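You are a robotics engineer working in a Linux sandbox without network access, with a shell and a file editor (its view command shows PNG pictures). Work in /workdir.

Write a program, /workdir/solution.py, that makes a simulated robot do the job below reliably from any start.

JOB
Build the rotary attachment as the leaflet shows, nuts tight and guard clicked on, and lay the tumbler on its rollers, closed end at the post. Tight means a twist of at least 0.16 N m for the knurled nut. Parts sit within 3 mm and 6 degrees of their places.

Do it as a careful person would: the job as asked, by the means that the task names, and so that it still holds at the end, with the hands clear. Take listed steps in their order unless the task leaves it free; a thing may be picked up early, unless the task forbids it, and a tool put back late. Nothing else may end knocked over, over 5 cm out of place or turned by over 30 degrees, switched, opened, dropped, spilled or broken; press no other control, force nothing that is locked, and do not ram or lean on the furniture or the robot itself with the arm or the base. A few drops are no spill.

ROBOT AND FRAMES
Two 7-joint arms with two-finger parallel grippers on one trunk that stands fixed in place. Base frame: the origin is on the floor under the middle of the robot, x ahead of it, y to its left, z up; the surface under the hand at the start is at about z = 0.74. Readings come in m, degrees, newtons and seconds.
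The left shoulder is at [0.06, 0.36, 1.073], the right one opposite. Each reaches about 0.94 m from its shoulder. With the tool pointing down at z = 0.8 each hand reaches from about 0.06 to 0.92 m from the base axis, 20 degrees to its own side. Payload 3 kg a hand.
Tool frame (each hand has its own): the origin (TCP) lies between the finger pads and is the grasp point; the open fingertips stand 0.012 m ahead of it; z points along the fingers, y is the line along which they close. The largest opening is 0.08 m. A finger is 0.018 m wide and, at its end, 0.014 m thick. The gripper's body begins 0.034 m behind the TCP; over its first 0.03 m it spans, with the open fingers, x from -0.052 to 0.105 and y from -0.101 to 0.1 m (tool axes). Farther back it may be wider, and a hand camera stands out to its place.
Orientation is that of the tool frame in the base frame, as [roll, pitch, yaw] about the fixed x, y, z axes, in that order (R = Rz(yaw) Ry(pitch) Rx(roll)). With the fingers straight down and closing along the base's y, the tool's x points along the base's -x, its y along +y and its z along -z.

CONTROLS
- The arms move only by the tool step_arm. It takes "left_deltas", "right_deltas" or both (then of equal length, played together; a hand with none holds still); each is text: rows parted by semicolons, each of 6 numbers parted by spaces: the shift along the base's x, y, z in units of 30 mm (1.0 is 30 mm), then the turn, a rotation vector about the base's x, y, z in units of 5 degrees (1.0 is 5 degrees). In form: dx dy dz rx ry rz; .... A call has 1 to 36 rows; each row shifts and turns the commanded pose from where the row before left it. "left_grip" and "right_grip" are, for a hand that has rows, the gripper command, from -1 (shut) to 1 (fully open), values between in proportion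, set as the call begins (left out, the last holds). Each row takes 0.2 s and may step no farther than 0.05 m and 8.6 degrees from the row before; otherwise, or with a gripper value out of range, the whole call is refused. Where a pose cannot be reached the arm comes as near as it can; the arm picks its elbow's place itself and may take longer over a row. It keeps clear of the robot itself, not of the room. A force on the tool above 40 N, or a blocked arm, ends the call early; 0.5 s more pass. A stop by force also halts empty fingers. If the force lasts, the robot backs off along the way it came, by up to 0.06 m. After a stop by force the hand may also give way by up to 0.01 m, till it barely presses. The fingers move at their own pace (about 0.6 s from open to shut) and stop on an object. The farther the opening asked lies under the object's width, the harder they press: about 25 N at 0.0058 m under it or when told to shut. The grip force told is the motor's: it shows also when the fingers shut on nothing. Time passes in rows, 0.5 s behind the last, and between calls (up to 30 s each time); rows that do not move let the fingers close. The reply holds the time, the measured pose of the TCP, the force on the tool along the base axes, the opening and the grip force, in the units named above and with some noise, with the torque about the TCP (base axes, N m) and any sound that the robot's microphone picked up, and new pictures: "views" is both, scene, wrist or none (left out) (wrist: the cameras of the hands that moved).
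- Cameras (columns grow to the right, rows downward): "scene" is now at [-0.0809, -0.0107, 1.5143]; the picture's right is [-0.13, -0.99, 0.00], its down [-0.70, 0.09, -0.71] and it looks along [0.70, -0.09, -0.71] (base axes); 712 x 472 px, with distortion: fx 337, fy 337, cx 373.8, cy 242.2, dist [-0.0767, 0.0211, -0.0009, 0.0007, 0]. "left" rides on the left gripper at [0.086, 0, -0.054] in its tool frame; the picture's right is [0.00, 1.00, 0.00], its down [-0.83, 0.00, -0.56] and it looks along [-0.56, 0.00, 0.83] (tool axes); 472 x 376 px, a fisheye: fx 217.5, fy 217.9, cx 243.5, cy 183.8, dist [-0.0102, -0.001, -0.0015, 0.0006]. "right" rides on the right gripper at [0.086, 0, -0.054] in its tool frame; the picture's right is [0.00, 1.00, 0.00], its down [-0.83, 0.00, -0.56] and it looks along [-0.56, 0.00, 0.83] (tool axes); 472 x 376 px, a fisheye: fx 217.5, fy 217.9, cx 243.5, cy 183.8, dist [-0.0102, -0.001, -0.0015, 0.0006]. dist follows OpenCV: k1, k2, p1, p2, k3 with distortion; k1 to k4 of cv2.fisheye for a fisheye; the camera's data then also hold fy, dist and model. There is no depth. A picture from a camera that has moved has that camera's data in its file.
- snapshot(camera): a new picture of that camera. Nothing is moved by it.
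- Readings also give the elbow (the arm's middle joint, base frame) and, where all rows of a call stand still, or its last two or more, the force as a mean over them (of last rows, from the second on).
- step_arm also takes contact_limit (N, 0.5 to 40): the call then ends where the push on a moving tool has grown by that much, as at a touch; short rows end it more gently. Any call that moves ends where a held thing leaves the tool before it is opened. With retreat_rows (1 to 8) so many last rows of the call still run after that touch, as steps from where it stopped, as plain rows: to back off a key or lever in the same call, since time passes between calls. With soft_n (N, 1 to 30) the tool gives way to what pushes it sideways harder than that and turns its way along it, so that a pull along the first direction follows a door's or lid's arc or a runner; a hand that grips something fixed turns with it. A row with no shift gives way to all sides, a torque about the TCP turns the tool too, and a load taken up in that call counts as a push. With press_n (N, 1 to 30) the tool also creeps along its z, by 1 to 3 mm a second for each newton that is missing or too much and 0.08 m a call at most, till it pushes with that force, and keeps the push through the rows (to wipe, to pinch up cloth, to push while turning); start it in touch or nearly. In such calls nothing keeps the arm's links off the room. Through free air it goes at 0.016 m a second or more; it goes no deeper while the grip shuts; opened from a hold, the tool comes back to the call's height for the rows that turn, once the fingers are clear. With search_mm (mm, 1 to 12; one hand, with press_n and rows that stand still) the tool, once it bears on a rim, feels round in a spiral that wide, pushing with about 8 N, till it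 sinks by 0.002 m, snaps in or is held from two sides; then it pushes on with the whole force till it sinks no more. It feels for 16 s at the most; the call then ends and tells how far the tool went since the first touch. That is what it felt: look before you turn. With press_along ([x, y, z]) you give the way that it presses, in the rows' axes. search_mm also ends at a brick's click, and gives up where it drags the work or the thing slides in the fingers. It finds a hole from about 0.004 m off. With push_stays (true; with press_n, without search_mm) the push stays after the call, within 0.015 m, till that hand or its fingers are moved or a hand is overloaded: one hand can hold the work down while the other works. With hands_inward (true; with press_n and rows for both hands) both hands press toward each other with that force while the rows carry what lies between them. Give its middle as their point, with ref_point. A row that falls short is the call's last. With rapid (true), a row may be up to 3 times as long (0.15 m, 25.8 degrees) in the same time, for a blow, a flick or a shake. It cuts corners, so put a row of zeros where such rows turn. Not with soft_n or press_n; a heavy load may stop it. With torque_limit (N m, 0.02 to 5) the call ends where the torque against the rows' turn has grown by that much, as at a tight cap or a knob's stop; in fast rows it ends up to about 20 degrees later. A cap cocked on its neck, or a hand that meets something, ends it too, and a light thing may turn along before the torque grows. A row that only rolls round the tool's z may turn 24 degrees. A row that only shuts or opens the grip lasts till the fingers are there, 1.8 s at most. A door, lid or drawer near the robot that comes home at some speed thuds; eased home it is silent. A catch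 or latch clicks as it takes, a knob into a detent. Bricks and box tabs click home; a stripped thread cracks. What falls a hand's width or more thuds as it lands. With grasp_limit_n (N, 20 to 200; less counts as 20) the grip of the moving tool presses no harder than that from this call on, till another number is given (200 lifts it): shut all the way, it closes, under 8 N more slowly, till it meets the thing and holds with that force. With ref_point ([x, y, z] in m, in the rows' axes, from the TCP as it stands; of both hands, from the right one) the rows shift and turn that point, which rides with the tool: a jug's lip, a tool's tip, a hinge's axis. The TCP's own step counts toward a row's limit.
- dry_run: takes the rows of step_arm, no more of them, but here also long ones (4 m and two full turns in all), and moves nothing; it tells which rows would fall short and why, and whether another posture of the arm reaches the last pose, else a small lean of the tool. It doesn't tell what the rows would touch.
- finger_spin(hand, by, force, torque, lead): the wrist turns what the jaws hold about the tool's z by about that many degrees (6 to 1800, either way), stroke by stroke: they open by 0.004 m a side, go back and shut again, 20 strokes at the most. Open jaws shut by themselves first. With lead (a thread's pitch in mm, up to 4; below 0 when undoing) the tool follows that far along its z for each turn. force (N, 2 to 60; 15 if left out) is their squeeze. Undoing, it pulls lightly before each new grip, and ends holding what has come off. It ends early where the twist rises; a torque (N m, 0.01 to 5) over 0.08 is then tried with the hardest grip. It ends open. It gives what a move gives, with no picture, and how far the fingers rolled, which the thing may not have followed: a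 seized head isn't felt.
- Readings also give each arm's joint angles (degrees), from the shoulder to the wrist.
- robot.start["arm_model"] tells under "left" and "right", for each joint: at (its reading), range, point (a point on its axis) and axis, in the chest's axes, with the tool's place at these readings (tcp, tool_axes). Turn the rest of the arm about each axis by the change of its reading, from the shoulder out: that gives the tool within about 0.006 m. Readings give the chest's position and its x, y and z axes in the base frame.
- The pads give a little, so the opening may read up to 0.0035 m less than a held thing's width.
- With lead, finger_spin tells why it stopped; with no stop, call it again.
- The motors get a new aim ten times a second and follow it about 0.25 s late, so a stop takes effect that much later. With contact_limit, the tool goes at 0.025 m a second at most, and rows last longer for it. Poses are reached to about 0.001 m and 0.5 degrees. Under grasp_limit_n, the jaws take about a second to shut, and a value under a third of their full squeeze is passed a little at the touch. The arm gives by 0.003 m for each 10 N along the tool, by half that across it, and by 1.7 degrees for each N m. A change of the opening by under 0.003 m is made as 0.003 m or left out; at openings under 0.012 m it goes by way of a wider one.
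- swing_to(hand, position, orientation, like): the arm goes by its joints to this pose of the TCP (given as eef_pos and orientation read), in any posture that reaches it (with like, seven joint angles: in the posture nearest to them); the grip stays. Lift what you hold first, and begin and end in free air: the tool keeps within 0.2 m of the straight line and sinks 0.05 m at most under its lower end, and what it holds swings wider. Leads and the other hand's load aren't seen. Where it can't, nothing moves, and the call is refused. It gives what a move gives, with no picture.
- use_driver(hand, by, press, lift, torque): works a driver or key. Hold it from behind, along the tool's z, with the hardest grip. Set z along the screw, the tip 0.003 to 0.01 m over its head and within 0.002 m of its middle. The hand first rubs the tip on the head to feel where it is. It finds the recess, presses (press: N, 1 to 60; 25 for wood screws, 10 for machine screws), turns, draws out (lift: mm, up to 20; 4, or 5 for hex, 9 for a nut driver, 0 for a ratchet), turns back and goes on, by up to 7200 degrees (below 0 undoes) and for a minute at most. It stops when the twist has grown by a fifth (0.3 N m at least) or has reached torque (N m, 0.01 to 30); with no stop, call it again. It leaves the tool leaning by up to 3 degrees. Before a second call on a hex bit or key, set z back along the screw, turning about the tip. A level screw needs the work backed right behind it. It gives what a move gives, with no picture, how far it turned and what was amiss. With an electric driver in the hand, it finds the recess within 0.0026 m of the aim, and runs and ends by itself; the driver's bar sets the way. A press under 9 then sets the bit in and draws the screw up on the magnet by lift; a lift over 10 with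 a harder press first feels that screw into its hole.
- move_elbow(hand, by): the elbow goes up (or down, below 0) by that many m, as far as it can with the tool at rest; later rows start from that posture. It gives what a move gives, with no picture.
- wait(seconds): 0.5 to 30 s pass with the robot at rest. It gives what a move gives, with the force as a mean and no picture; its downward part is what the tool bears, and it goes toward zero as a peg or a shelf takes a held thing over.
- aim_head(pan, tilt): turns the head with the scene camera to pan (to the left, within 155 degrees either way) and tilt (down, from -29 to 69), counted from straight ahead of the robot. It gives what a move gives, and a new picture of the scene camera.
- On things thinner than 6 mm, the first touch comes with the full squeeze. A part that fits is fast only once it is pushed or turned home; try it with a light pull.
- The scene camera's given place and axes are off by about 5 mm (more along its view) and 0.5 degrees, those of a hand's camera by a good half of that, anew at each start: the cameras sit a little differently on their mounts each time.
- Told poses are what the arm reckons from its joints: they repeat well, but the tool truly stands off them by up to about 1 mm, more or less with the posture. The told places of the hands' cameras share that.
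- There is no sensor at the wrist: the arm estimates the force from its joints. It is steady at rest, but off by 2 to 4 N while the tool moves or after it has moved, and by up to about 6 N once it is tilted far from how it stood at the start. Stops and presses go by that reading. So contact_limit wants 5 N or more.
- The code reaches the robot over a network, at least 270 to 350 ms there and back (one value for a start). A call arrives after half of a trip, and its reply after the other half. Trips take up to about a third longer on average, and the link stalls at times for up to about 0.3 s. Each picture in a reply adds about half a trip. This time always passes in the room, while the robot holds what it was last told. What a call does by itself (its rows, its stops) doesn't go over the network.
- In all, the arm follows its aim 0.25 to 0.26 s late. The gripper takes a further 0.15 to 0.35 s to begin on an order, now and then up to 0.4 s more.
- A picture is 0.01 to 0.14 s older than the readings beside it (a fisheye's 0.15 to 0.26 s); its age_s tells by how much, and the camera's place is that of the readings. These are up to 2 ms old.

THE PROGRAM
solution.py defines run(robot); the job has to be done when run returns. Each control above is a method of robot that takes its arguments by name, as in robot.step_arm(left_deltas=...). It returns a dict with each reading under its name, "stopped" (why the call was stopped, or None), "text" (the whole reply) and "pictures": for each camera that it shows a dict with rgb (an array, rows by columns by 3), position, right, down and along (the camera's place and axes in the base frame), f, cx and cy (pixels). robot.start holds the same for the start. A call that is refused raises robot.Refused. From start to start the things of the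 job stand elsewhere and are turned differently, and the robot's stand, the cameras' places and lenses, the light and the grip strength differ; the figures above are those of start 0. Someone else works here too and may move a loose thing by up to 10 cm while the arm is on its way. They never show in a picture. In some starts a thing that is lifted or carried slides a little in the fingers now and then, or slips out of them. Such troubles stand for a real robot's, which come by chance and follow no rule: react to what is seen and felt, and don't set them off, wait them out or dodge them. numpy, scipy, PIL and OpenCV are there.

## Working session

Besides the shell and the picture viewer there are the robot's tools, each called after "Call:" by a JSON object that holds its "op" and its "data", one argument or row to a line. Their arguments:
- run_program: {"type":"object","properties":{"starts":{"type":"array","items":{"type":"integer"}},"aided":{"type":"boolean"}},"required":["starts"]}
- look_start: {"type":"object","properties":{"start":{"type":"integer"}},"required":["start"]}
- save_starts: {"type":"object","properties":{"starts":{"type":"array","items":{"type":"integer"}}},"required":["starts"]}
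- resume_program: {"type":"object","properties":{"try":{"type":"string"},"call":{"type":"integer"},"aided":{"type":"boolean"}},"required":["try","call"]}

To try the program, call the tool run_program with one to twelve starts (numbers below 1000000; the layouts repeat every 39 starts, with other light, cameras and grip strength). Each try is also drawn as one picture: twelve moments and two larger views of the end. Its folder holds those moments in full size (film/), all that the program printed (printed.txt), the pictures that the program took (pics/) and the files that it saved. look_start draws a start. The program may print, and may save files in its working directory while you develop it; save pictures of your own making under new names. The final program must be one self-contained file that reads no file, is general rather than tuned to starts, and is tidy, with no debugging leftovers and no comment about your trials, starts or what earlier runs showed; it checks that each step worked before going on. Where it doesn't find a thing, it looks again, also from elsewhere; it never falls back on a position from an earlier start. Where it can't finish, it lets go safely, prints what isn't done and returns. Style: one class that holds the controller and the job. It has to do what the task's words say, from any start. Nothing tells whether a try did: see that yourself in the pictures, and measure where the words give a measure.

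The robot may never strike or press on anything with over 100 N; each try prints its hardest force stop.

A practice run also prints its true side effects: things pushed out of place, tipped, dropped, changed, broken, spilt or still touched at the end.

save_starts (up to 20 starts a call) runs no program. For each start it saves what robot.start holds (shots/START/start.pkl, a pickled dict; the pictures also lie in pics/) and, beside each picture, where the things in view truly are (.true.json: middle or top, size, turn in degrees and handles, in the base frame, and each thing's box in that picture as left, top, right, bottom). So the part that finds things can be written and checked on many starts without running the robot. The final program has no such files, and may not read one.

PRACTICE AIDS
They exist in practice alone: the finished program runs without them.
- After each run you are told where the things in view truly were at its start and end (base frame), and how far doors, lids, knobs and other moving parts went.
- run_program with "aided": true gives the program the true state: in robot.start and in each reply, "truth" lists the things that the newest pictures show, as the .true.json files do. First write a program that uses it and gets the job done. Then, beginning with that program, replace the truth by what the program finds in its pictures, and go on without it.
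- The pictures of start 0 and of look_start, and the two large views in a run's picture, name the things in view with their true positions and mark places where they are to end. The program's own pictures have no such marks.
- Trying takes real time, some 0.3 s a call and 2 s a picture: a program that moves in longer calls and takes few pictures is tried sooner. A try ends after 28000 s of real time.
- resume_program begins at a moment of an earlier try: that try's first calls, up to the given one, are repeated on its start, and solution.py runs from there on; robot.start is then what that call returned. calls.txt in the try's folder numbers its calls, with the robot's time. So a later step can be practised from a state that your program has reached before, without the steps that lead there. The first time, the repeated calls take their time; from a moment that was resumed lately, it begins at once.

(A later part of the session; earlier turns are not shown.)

```bash
cd /workdir; cat parts/e_job.py
```

```text
# ----------------------------------------------------------------------------------------- the job

CAMERA_ON_TOOL = np.array([0.086, 0, -0.054]), unit([-0.56, 0, 0.83])
STAYING = (3 * MM, 3 * MM, 0.5 * MM, 0.0015, 0.0015, 0.03)
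ON_PINS = (1 * MM, 1 * MM, 3 * MM, 0.04, 0.04, 0.03)
HOVER = 55 * MM
EMPTY = 6 * MM
NUT_PITCH = 1 * MM
NUT_OPEN, NUT_SOFT = 31 * MM, 19.5 * MM
NUT_TWIST = 0.16
EASY_POSTURE = [0, -15, 0, 138, 0, 57, 0]


class RotaryBuilder:
    """Drives the two arms through the leaflet's steps. A step that goes wrong raises RuntimeError."""

    def __init__(self, robot):
        self.robot = robot
        self.reply = robot.start
        self.cameras = {}
        self.aims = {hand: self.tool(hand) for hand in HANDS}
        self.things = []
        self.base = None
        self.desk = self.table_top = None
        self.strangers = None
        self.working = None
        self.held = self.dropped = None
        self.heard = ''
        self.setbacks = self.unrest = 0
        self.troubled = False
        self.chance = np.random.default_rng(0)

    def note(self, text):
        print(f'{self.reply["clock"]:6.1f} s  {text}')

    # Moving

    def tool(self, hand):
        turn = Rotation.from_euler('xyz', self.reply[f'{hand}_orientation'], degrees=True)
        return frame(self.reply[f'{hand}_eef_pos'], turn.as_matrix())

    def opening(self, hand):
        return self.reply[f'{hand}_width']

    def anchored(self, hand):
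        """Whether the fingers squeeze something that they do not carry."""
        return self.held is None and self.opening(hand) > 0.01 and self.reply[f'{hand}_gripper_force'] > 3

    def play(self, hand, poses, opening=None, look=False, **options):
        """Steps a hand through poses, a row each. Tells whether it got through without a stop."""
        poses = list(poses)
        poses += poses[-1:] * look
        if opening is not None:
            options[f'{hand}_grip'] = float(np.clip(opening / 0.04 - 1, -1, 1))
        for first in range(0, len(poses), 36):
            path = [self.aims[hand]] + poses[first:first + 36]
            rows = [np.r_[(b[:3, 3] - a[:3, 3]) / 0.03, np.degrees(rotvec(b[:3, :3] @ a[:3, :3].T)) / 5]
                    for a, b in zip(path, path[1:])]
            options[f'{hand}_deltas'] = ';'.join(' '.join(f'{v:.4f}' for v in row) for row in rows)
            if look and first + 36 >= len(poses):
                options['views'] = 'wrist'
            try:
                self.reply = self.robot.step_arm(**options)
            except self.robot.Refused as refusal:
                raise RuntimeError(f'a move was refused: {refusal}')
            self.heard += str(self.reply.get('heard') or '')
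            self.follow(hand, path, 'contact_limit' in options)
            if self.held:
                self.held.pose = self.tool(hand) @ self.held.in_hand
                if self.opening(hand) < EMPTY or 'left the tool' in (self.reply['stopped'] or ''):
                    self.held, self.dropped = None, self.held
                    raise RuntimeError(f'the {self.dropped.kind.name} slipped out of the fingers')
            if self.reply['stopped']:
                return False
        return True

    def follow(self, hand, path, touching):
        """Keeps track of the commanded pose. The tool misses it by a little each time; a clear miss in free air means that it has drifted."""
        tool, aim = self.tool(hand), path[-1]
        miss = tool[:3, 3] - aim[:3, 3]
        if "row's line" in self.reply['text']:
            way = unit(aim[:3, 3] - path[0][:3, 3])
            self.aims[hand] = shifted(aim, way * (miss @ way))
        elif self.reply['stopped'] or 'measured one' in self.reply['text'] or np.linalg.norm(miss) > 0.012:
            self.aims[hand] = tool
        elif np.allclose(path[0], aim) or self.anchored(hand) or (touching and np.linalg.norm(miss) > 1.2 * MM):
            self.aims[hand] = aim
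        else:
            turn = cv2.Rodrigues(0.25 * rotvec(tool[:3, :3] @ aim[:3, :3].T))[0]
            self.aims[hand] = frame(tool[:3, 3] - 0.75 * np.clip(miss, -0.9 * MM, 0.9 * MM), turn @ aim[:3, :3])

    def move(self, hand, pose, pace=0.045, **options):
        return self.play(hand, blend(hand, self.aims[hand], pose, pace), **options)

    def grip(self, hand, opening, rows=1):
        self.play(hand, [self.aims[hand]] * rows, opening)

    def home_in(self, hand, *poses):
        """Moves slowly through some poses nearby."""
        stops = [self.aims[hand], *poses]
        if not self.play(hand, [pose for a, b in zip(stops, stops[1:]) for pose in blend(hand, a, b, 0.02)]):
            raise RuntimeError(f'the {hand} hand was stopped: {self.reply["stopped"]}')

    def others(self, *excepted):
        return [thing for thing in self.things if all(thing is not other for other in excepted)]

    def ground(self, *without):
        return terrain(self.others(self.held, *without), self.strangers)

    def path_to(self, hand, goal, opening):
        """Rows that lead up, over everything on the way, and down to a pose.

        A load is carried gently and low, so that a fall does little harm, yet high enough for it to fall clear of the fingers.
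        """
        start, load = self.aims[hand], self.held
        if np.linalg.norm(goal[:2, 3] - start[:2, 3]) < 6 * MM and np.linalg.norm(rotvec(goal[:3, :3] @ start[:3, :3].T)) < 0.1:
            return blend(hand, start, goal)
        track, ground = np.array([start] + blend(hand, start, goal, 0.024 if load else 0.012)), self.ground()
        tips, body = hand_points(round(opening / MM))
        points = np.vstack([tips, body] + ([carry(load.in_hand, load.kind.skin)] if load else []))
        room = np.minimum(headroom(ground.clear, spread_over(track, points)) - 15 * MM,
                          headroom(ground.far, posture(hand, track)[0]) - WRIST_RADIUS)
        if load:
            tall = np.ptp(spread_over(track @ load.in_hand, load.kind.skin)[..., 2], axis=1)
            needs = track[:, 2, 3] - np.minimum(room, lowest(track, opening) - TABLE - tall - 5 * MM)
            needs[[0, -1]] = np.maximum(needs[[0, -1]], track[[0, -1], 2, 3])
            rows = list(map(lifted, track, arch(needs)))
            return blend(hand, start, rows[0], 0.03) + rows[1:] + blend(hand, rows[-1], goal, 0.03)
        level = (track[:, 2, 3] - room).max() if room.min() < 0 else 0
        corners = [start, *(lifted(pose, level) for pose in (start, goal) if pose[2, 3] < level), goal]
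        return [pose for a, b in zip(corners, corners[1:]) for pose in blend(hand, a, b)]

    def travel(self, hand, goal, opening=None, look=False):
        """Takes a hand to a pose, after the other one has made way."""
        if self.working not in (None, hand):
            self.park(self.working)
        self.working = hand
        if not self.held and abs(self.reply[f'{hand}_joint angles'][0]) > 100:
            self.untwist(hand)
        path = self.path_to(hand, goal, max(self.opening(hand), opening or 0))
        if not self.play(hand, path, opening, look):
            raise RuntimeError(f'the {hand} hand was stopped on its way: {self.reply["stopped"]}')
        if np.linalg.norm(self.tool(hand)[:3, 3] - goal[:3, 3]) > 0.01:
            raise RuntimeError(f'the {hand} hand did not get to its place')
        if self.raise_elbow(hand):
            self.play(hand, [goal], look=look)

    def raise_elbow(self, hand):
        """Brings the elbow back up if it has swung aside, as it does bit by bit when the wrist turns. Tells whether it had."""
        if abs(self.reply[f'{hand}_joint angles'][2]) < 24:
            return False
        try:
            self.reply = self.robot.move_elbow(hand=hand, by=0.3)
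        except self.robot.Refused:
            return False
        return True

    def untwist(self, hand):
        """Turns the shoulder back if it has come round the wrong way, which cuts the reach: the elbow swings from ahead to behind."""
        side = 0.3 * HANDS[hand]
        self.play(hand, self.path_to(hand, frame((0.67, side, 1.05), pointing(0, 0)), self.opening(hand)))
        with contextlib.suppress(self.robot.Refused):
            self.reply = self.robot.swing_to(hand=hand, position=[0.5, side, 1.05], orientation=[180, 0, 180], like=EASY_POSTURE)
            self.aims[hand] = self.tool(hand)

    def rise(self):
        """Takes the working hand straight up, above anything that may stand about unseen."""
        hand = self.working
        if hand and self.aims[hand][2, 3] < TABLE + 0.15:
            self.travel(hand, lifted(self.aims[hand], TABLE + 0.16))

    def park(self, hand):
        self.working = hand
        self.travel(hand, frame((0.42, 0.45 * HANDS[hand], 1.0), pointing(0, 0)))
        self.working = None

    # Looking

    def view(self, hand):
        """The newest picture of a hand's camera."""
        if hand not in (self.reply.get('pictures') or {}):
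            self.reply = {**self.reply, **self.robot.snapshot(camera=hand)}
        picture, tool = self.reply['pictures'][hand], self.tool(hand)
        return view_of(picture, self.cameras.setdefault(hand, camera_of(picture, tool)), tool, self.opening(hand))

    def look_at(self, hand, point, yaw, distance=0.28):
        """A view of a point, from as near to the asked side as the arm allows; None if it allows none."""
        tools, costs = [], []
        for turn, lean, away in itertools.product(range(-90, 91, 15), (-15, 0, 15), (1, 1.2, 1.5)):
            R = pointing(yaw + turn, lean)
            tools.append(frame(point - R @ (CAMERA_ON_TOOL[0] + away * distance * CAMERA_ON_TOOL[1]), R))
            costs.append(abs(turn) / 25 + 6 * (away - 1))
        tools = np.array(tools)
        tools[:, 2, 3] = np.maximum(tools[:, 2, 3], TABLE + (0.09 if self.strangers is not None else 0.17))
        costs = costs + rate(hand, np.array([shifted(tool, -0.025 * Z) for tool in tools]), 0.08, self.ground())
        if not np.isfinite(costs.min()):
            return None
        self.travel(hand, tools[costs.argmin()], None if self.held else 0.08, look=True)
        return self.view(hand)

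    def recognise(self, thing, views):
        """Fits a loose thing to views, in its look-alike poses too. Tells whether they show it; if not, it keeps its pose."""
        others = self.others(thing)
        fits = [thing_of(thing.kind, thing.pose @ twin) for twin in [np.eye(4)] + thing.kind.twins * (not thing.sure)]
        for guess in fits:
            locate(guess, views, others, NEAR_SPANS)
        best = clearest(guess for guess in fits if guess is fits[0] or outdoes(views, guess, fits[0], others))
        distance, turn = mismatch(thing.kind, thing.pose, best.pose)
        shown = best.quality > CONVINCING * (0.7 if distance < 3 * MM and turn < 5 else 1)
        thing.pose, thing.quality = best.pose if shown else thing.pose, best.quality
        return shown

    def confirm(self, thing, views=None):
        """Brings a loose thing's pose up to date; it is sought anew if it is gone. Tells whether the given views were enough."""
        if views and self.recognise(thing, views):
            return True
        if not ((views := self.look_around(thing)) and self.recognise(thing, views)):
            self.note(f'the {thing.kind.name} is not where it was; looking for it')
            self.things, strangers = self.others(thing), self.strangers
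            self.strangers = relief_of([thing], strangers)
            found = self.hunt(thing.kind, middle(thing))
            self.strangers = cleared(strangers, found)
        return False

    def believable(self, thing, views):
        """Whether a find is well inside two of the views, and not inside some known thing."""
        seen = sum(sample(open_field(view), project(view, middle(thing))) > 0.5 for view in views)
        rivals = [other for other in self.things if other.kind.seats and thing.kind.seats]
        return thing.quality > CONVINCING and seen > 1 and not any(overlap(thing, other) for other in rivals)

    def identify(self, kind, guesses, views, thorough):
        """The thing that the best of some rough guesses leads to in the views."""
        tried = [thing_of(kind, guess) for guess in guesses]
        for thing in tried:
            locate(thing, views, self.things, (10, 6, 4), thorough)
            if thing.quality > 0.6 * CONVINCING:
                locate(thing, views, self.things, (4, 2.5, 1.5), thorough)
        return clearest(tried)

    def seek(self, kind, views, wanted, area=AREA, thorough=False):
        """Up to so many things of a kind that these views show and that are not known yet, best first."""
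        def either_way(guess):
            symmetric = abs(guess[2, 2]) > 0.9 and len(kind.turns) > 1
            return [guess] + [turned(guess, rot(Z, 180), carry(guess, kind.core))] * (not symmetric)

        def keep(thing, up, doubt):
            thing.quality, thing.up = thing.quality - doubt, up
            if self.believable(thing, views) and all(other.quality < thing.quality for other in found if overlap(thing, other)):
                found[:] = [other for other in found if not overlap(thing, other)] + [thing]

        def enough(things):
            return sum(thing.quality > CERTAIN for thing in things) >= wanted

        found = []
        for up in kind.rests:
            for rank, guess in enumerate(itertools.islice(scan(kind, up, views, self.things, area, self.table_top), wanted + 4)):
                best = self.identify(kind, either_way(guess), views, thorough)
                if kind is MOTOR and rank < 3 and best.quality < CERTAIN:
                    yaws = [rot(Z, yaw) for yaw in range(0, 360, 12)]
                    guess = best_coloured(kind, guess, views, self.things, yaws, lattice(32, 32, 0))[0]
                    best = clearest([best, self.identify(kind, either_way(guess), views, thorough)])
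                keep(best, up, 0.04 * (up is not kind.rests[0]))
                if enough(thing for thing in found if thing.up is up):
                    break
            if enough(found) and not (kind.loose or thorough):
                break
        if thorough and not enough(found):
            for rank, guess in zip(range(8), tumbled(kind, views, self.things, area, self.desk, self.table_top, self.chance)):
                guesses = [guess, turned(guess, swing(guess[:3, 2], Z), carry(guess, kind.core))]
                guesses += [pose @ twin for pose in guesses for twin in kind.twins]
                if kind is MOTOR and rank < 2:
                    nearest = sorted(views, key=lambda view: np.linalg.norm(eye_of(view)[:3, 3] - guess[:3, 3]))[:4]
                    turns = Rotation.random(600, self.chance).as_matrix()
                    guesses = best_coloured(kind, guess, nearest, self.things, turns, lattice(8, 8, 8))[:8]
                keep(self.identify(kind, guesses, views, True), None, 0.02)
                if enough(found):
                    break
        return sorted(found, key=lambda thing: -thing.quality)[:wanted]
< truncated lines 279-402 >
...things[known:]:
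            if not (self.recognise(thing, self.look_around(thing) or views) and thing.quality > CONVINCING):
                self.things, self.strangers = self.others(thing), relief_of([thing], self.strangers)

    def missing(self, kind):
        return max(0, len(kind.seats) - sum(thing.kind is kind for thing in self.things))

    def loose(self, kind=None):
        return [thing for thing in self.things if thing.seat is None and (thing.kind is kind if kind else thing.kind.seats)]

    def seated(self, kind=None):
        return [thing for thing in self.things if thing.seat is not None and (kind is None or thing.kind is kind)]

    def assembly(self, parts, pose):
        """The base with some of its parts, as one thing that stands level at a pose."""
        shape = BASE.shape + [moved(solid, thing.seat) for thing in parts for solid in thing.kind.shape]
        yaw = math.degrees(math.atan2(pose[1, 0], pose[0, 0]))
        return Record(kind=Record(shape=shape, middle=BASE.middle), pose=frame((*pose[:2, 3], TABLE), rot(Z, yaw)))

    def sight_base(self, views, search=True):
        """Brings the place of the base, and of all that sits on it, up to date. Tells whether the views show it."""
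        fixed = [thing for thing in self.seated() if not thing.kind.round]
        whole = self.assembly(fixed, self.base.pose)
        fit([whole], views, self.others(self.base, *fixed), [STAYING], (8, 5, 3, 1.5))
        if search and whole.quality < 1.1 * CONVINCING:
            offsets = [step * np.array([math.cos(a), math.sin(a), 0]) for step in (0.012, 0.03, 0.06) for a in range(6)]
            guesses = [shifted(self.base.pose, offset) for offset in [0, *offsets]]
            guesses += [guess @ frame(turn=rot(Z, flip)) for flip in (0, 180)
                        for guess in itertools.islice(scan(BASE, Z, views, [], AREA), 1)]
            for guess in guesses:
                other = self.assembly(self.seated(), guess)
                for spans in ((25, 16, 12, 8), (8, 5, 3, 1.5)):
                    fit([other], views, self.others(self.base, *self.seated()), [RESTING], spans)
                whole = clearest([whole, other])
                if whole.quality > CERTAIN:
                    break
        if whole.quality < (0.9 if search else 0.65) * CONVINCING:
            return False
        self.base.pose, self.base.quality = whole.pose, whole.quality
        for thing in self.seated():
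            thing.pose = self.base.pose @ thing.seat
        return True

    def track_base(self, hand):
        """Sights the base in the newest view, or else from farther off. Tells whether the hand stayed where it was."""
        if self.sight_base([self.view(hand)]):
            return True
        self.note('the base is not where it was; looking for it')
        views = []
        for yaw in (0, 50, -50):
            views += filter(None, [self.look_at(hand, self.base.pose[:3, 3], yaw, 0.33)])
            if len(views) > 1 and self.sight_base(views):
                return False
        raise RuntimeError('the base was not found')

    def sight_held(self, view):
        """Finds how the held thing sits in the fingers: as it was taken, unless the view clearly shows otherwise."""
        thing, others = self.held, self.others(self.held)
        best = pinched(thing, thing.taken, view, others)
        for twin in thing.kind.twins * (not thing.sure):
            guess = pinched(thing, thing.taken @ twin, view, others)
            best = guess if outdoes([view], guess, best, others) else best
        thing.quality = best.quality
        if best.quality < (0.5 if thing.kind is POST else 0.8) * CONVINCING:
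            raise RuntimeError(f'the {thing.kind.name} is not seen clearly in the fingers')
        thing.pose, thing.taken, thing.in_hand = best.pose, best.taken, inverse(view.tool) @ best.pose

    # Planning

    def leg(self, hand, thing, ground, picks, spots, rests, **options):
        """The cheapest way for a hand to take a thing to one of some spots, given what the grasps and the spots cost."""
        grasps = grasps_of(thing.kind)
        costs, tools = grasp_costs(hand, thing.kind, spots, PUT_SPARE, ground, picks[0][0] + grasps.cost, **options)
        spot, grasp = np.unravel_index((costs + rests[:, None]).argmin(), costs.shape)
        return Record(cost=costs[spot, grasp] + rests[spot] + 0.3 * (self.working not in (None, hand)), hand=hand, thing=thing,
                      ground=ground, grip=grasps.tool[grasp], width=grasps.width[grasp], target=spots[spot], rest=rests[spot],
                      tools=[picks[1][0, grasp], tools[spot, grasp]], stops=[], rough=False)

    def picks(self, thing, ground):
        """For each hand, the grasps on a thing as it lies. When a step drags on, chance makes others come first."""
        noise = self.unrest * self.chance.random(len(grasps_of(thing.kind).cost))
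        return {hand: grasp_costs(hand, thing.kind, [thing.pose], ground.spare, ground, noise) for hand in HANDS}

    def hop(self, thing, ground, picks, stops):
        """The cheapest leg to a stopover."""
        leg = cheapest(self.leg(hand, thing, ground, picks[hand], *stop, ease=True, tries=12) for hand in HANDS for stop in stops)
        if ground.slack and leg.cost > 12 + min((costs.min() for _, costs in stops), default=np.inf):
            leg = cheapest([leg, *self.fetches(thing, ground, stops)])
        leg.stops = stops
        return leg

    def fetches(self, thing, ground, stops):
        """Yields legs that take a thing any old how, from where no square grasp has room."""
        for hand in HANDS:
            for (cost, tool, width), (spots, rests) in itertools.product(rough_grips(hand, thing, ground), stops):
                grip = inverse(thing.pose) @ tool
                costs, tools = holds(hand, thing.kind, spots, grip[None], np.array([width]), PUT_SPARE, ground, ease=True)
                spot = np.argmin(costs[:, 0] + rests)
                yield Record(cost=cost + costs[spot, 0] + rests[spot] + 4 + self.unrest * self.chance.random(), hand=hand, thing=thing,
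                             ground=ground, grip=grip, width=width, target=spots[spot], rest=rests[spot], tools=[tool, tools[spot, 0]], rough=True)

    def route(self, thing, goal, ground, stops):
        """The first leg of the cheapest way to a goal: straight there, or by way of stopovers."""
        picks, extra = self.picks(thing, ground), np.array([turning_cost(thing.kind, thing.pose)])
        best = cheapest(self.leg(hand, thing, ground, picks[hand], [goal], extra) for hand in HANDS)
        for thorough, enough in ((False, HOP_COST + 2), (True, 22)):
            if best.cost > enough and (ground.slack or np.isfinite([costs for costs, _ in picks.values()]).any()):
                best = cheapest([best, self.hop(thing, ground, picks, stops(thorough))])
        return best

    def grounds(self):
        """Ways to map the table without some things, ever more daring, with a cost for the risk."""
        return ((0, self.ground), (7, lambda *without: tight(self.ground(*without))),
                (25, lambda *without: tight(terrain(self.others(*without), None))))

    def finals(self, kind, goal):
        """For each hand, what each grasp costs at a goal, if need be after other parts have made way."""
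        return {hand: np.min([grasp_costs(hand, kind, [goal], PUT_SPARE, ground(*without), risk + toll)[0][0]
                              for risk, ground in self.grounds() for toll, without in ((0, ()), (10, self.loose()))], 0) for hand in HANDS}

    def aside(self, thing, plan=None):
        """A leg that takes a thing off the base and away from where work is to be done, above all that of a plan."""
        kind = thing.kind
        work = [middle(other) for other in self.loose() if other is not thing]
        work = np.array(work + [carry(self.base.pose, (u * MM, 0, 0)) for u in ROWS * 2 + (-113,)])
        allowed = self.desk & (relief_of([self.base]) == np.float32(TABLE))
        if plan:
            allowed &= ~in_the_way(plan, TABLE + np.ptp(kind.skin @ kind.rests[0]))

        def dislike(places):
            nearness = np.maximum(0, 1 - np.linalg.norm(places[:, None, :2] - work[:, :2], axis=2) / 0.18) ** 2
            outside = 15 * np.maximum(0, places[:, 0] - 0.78) + 40 * kind.round * np.maximum(0, 0.67 - places[:, 0])
            return 12 * nearness.sum(1) + (4 if kind.round else 2) * distance_from(middle(thing))(places) + outside

        ups = kind.rests[:1] if angle(thing.pose[2, :3], kind.rests[0]) < 30 else kind.rests
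        stops = stopovers(kind, ups, self.finals(kind, self.base.pose @ kind.seats[-1]), self.ground(), allowed, dislike, most=14)
        best = cheapest(())
        for risk, ground in self.grounds()[:2] if stops else ():
            if np.isinf(best.cost):
                best = self.hop(thing, ground(thing), self.picks(thing, ground(thing)), stops)
                best.cost += risk + HOP_COST - min(costs.min() for _, costs in stops)
        return best

    def clear_plan(self, solve, kind):
        """What solve(ground maker) plans, unless a loose part should make way first: then the leg that moves it."""
        best, spare = cheapest(()), [thing for thing in self.loose() if thing.kind is not kind]
        for risk, ground in self.grounds():
            if best.cost > risk + 4:
                best = cheapest([best, dearer(solve(ground), risk)])
            if best.cost > risk + HOP_COST + 5 and spare:
                free = solve(lambda *without: ground(*without, *spare))
                if free.cost + risk + HOP_COST + 3 < best.cost:
                    blockers = [thing for thing in spare if np.isinf(rate(free.hand, np.array(free.tools), free.width + free.ground.spare / 2, ground(
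                        free.thing, *(other for other in spare if other is not thing)))).any()]
                    for thing in blockers:
                        after = cheapest([solve(lambda *without: ground(*without, thing)), dearer(free, 8 * (len(blockers) - 1))])
                        best = cheapest([best, dearer(self.aside(thing, after), after.cost + risk + 1)])
        return best

    def strays(self):
        """The loose things that lie on the base."""
        return [thing for thing in self.loose()
                if gap(BASE.sign, carry(inverse(self.base.pose), middle(thing)) * [1, 1, 0] + 0.01 * Z) < 0]

    def plan(self, kind, goal):
        """The next leg toward having one of the loose things of a kind at a goal. Whatever lies on the base goes first."""
        for thing in self.loose(kind) if self.setbacks in (2, 5) else ():
            self.confirm(thing)
        if not self.loose(kind):
            self.round_up(kind)
        strays = self.strays()
        for thing in strays:
            if thing.kind is not kind and self.setbacks < 4 and np.isfinite((leg := self.aside(thing)).cost):
                return leg
        things = [thing for thing in strays if thing.kind is kind and self.setbacks < 4] or self.loose(kind)

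        @lru_cache(None)
        def stops(thorough):
            dislike = distance_from(np.array([0.68, np.clip((middle(things[0])[1] + goal[1, 3]) / 2, -0.05, 0.15)]))
            ups, hops = (kind.rests, 3) if thorough else (kind.rests[:1], 1)
            return stopovers(kind, ups, self.finals(kind, goal), self.ground(), self.desk, dislike, hops)

        def solve(ground):
            best = cheapest(())
            for thing in sorted(things, key=lambda t: np.linalg.norm(middle(t) - goal[:3, 3])):
                if best.cost > HOP_COST + 2:
                    best = cheapest([best, self.route(thing, goal, ground(thing), stops)])
            return best

        return self.clear_plan(solve, kind)

    def tow(self, thing):
        """The best way to slide a thing to where it can be gripped, with shut fingertips on its top: a hand, its pose and a shift."""
        kind, ground, points = thing.kind, tight(self.ground(thing)), carry(thing.pose, thing.kind.skin)

        def buried(shift):
            return (points[:, 2] < under(ground.bare, points + shift) - 2 * MM).mean()

        shifts = [length * rot(Z, heading)[0] for heading in range(0, 360, 20) for length in (0.025, 0.05, 0.09, 0.14)]
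        shifts = np.array([shift for shift in shifts if under(self.desk, points + shift).mean() >= under(self.desk, points).mean()
                           and max(buried(share * shift) for share in np.linspace(0.1, 1, 10)) < buried(0) + 0.02] + [0.01 * X])
        ends = [shifted(thing.pose, shift - max(0, headroom(ground.bare, points + shift)) * Z) for shift in shifts]
        grasps = np.min([grasp_costs(hand, kind, ends, ground.spare, ground, tries=12)[0].min(1) for hand in HANDS], 0)
        crowd = under(cv2.GaussianBlur(np.minimum(ground.bare - TABLE, 0.07), (0, 0), 35), middle(thing) + shifts)
        merits = np.minimum(grasps, 15) + 300 * crowd + 10 * (shifts[:, 0] + np.linalg.norm(shifts, axis=1))
        tops = points[points[:, 2] > points[:, 2].max() - 1.5 * MM]
        tools, options = touching(tops[self.chance.permutation(len(tops))[:16]], (0, 15, 30, 45, -15, -30)), []
        for hand in HANDS:
            costs = rate(hand, tools, 0, ground) + 100 * np.linalg.norm((tools[:, :3, 3] - middle(thing))[:, :2], axis=1)
            for row in np.argsort(costs)[:min(60, np.isfinite(costs).sum())]:
                track = np.array([shifted(tools[row], share * shift) for shift in shifts for share in (0.25, 0.5, 0.75, 1)])
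                totals = rate(hand, track, 0, ground).reshape(-1, 4).mean(1) + merits + self.unrest * self.chance.random(len(shifts))
                options.append(Record(cost=0.3 * costs[row] + totals.min(), hand=hand, tool=tools[row], shift=shifts[totals.argmin()]))
        return cheapest(options)

    def stroke(self, nut, ground):
        """The best clockwise stroke on a seated nut, long and with a deep grip: a hand and its tool poses, ten degrees apart."""
        grasps, options = grasps_of(NUT), []
        for hand, (grip, cost) in itertools.product(HANDS, zip(grasps.tool, grasps.cost)):
            if grip[2, 2] < -0.75:
                tools = np.array([frame(nut.pose[:3, 3], rot(Z, -yaw)) @ grip for yaw in range(0, 720, 10)])
                able = np.tile(np.isfinite(rate(hand, tools[:36], NUT_OPEN, ground) + crowding(tools[:36], NUT_SOFT, ground)), 2)
                first, count = max(((i, np.argmin(np.r_[able[i:i + 28], False])) for i in range(36)), key=lambda run: run[1])
                cost = 2 * cost + (25 / (count - 1) if count > 3 else np.inf) + 6 * (1 + grip[2, 2]) + 0.3 * (hand != self.working)
                options.append(Record(cost=cost, hand=hand, thing=nut, ground=ground, width=0.026, tools=list(tools[first:first + count]),
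                                      grip=inverse(nut.pose) @ tools[first], sweep=10 * (count - 1)))
        return cheapest(options)
```

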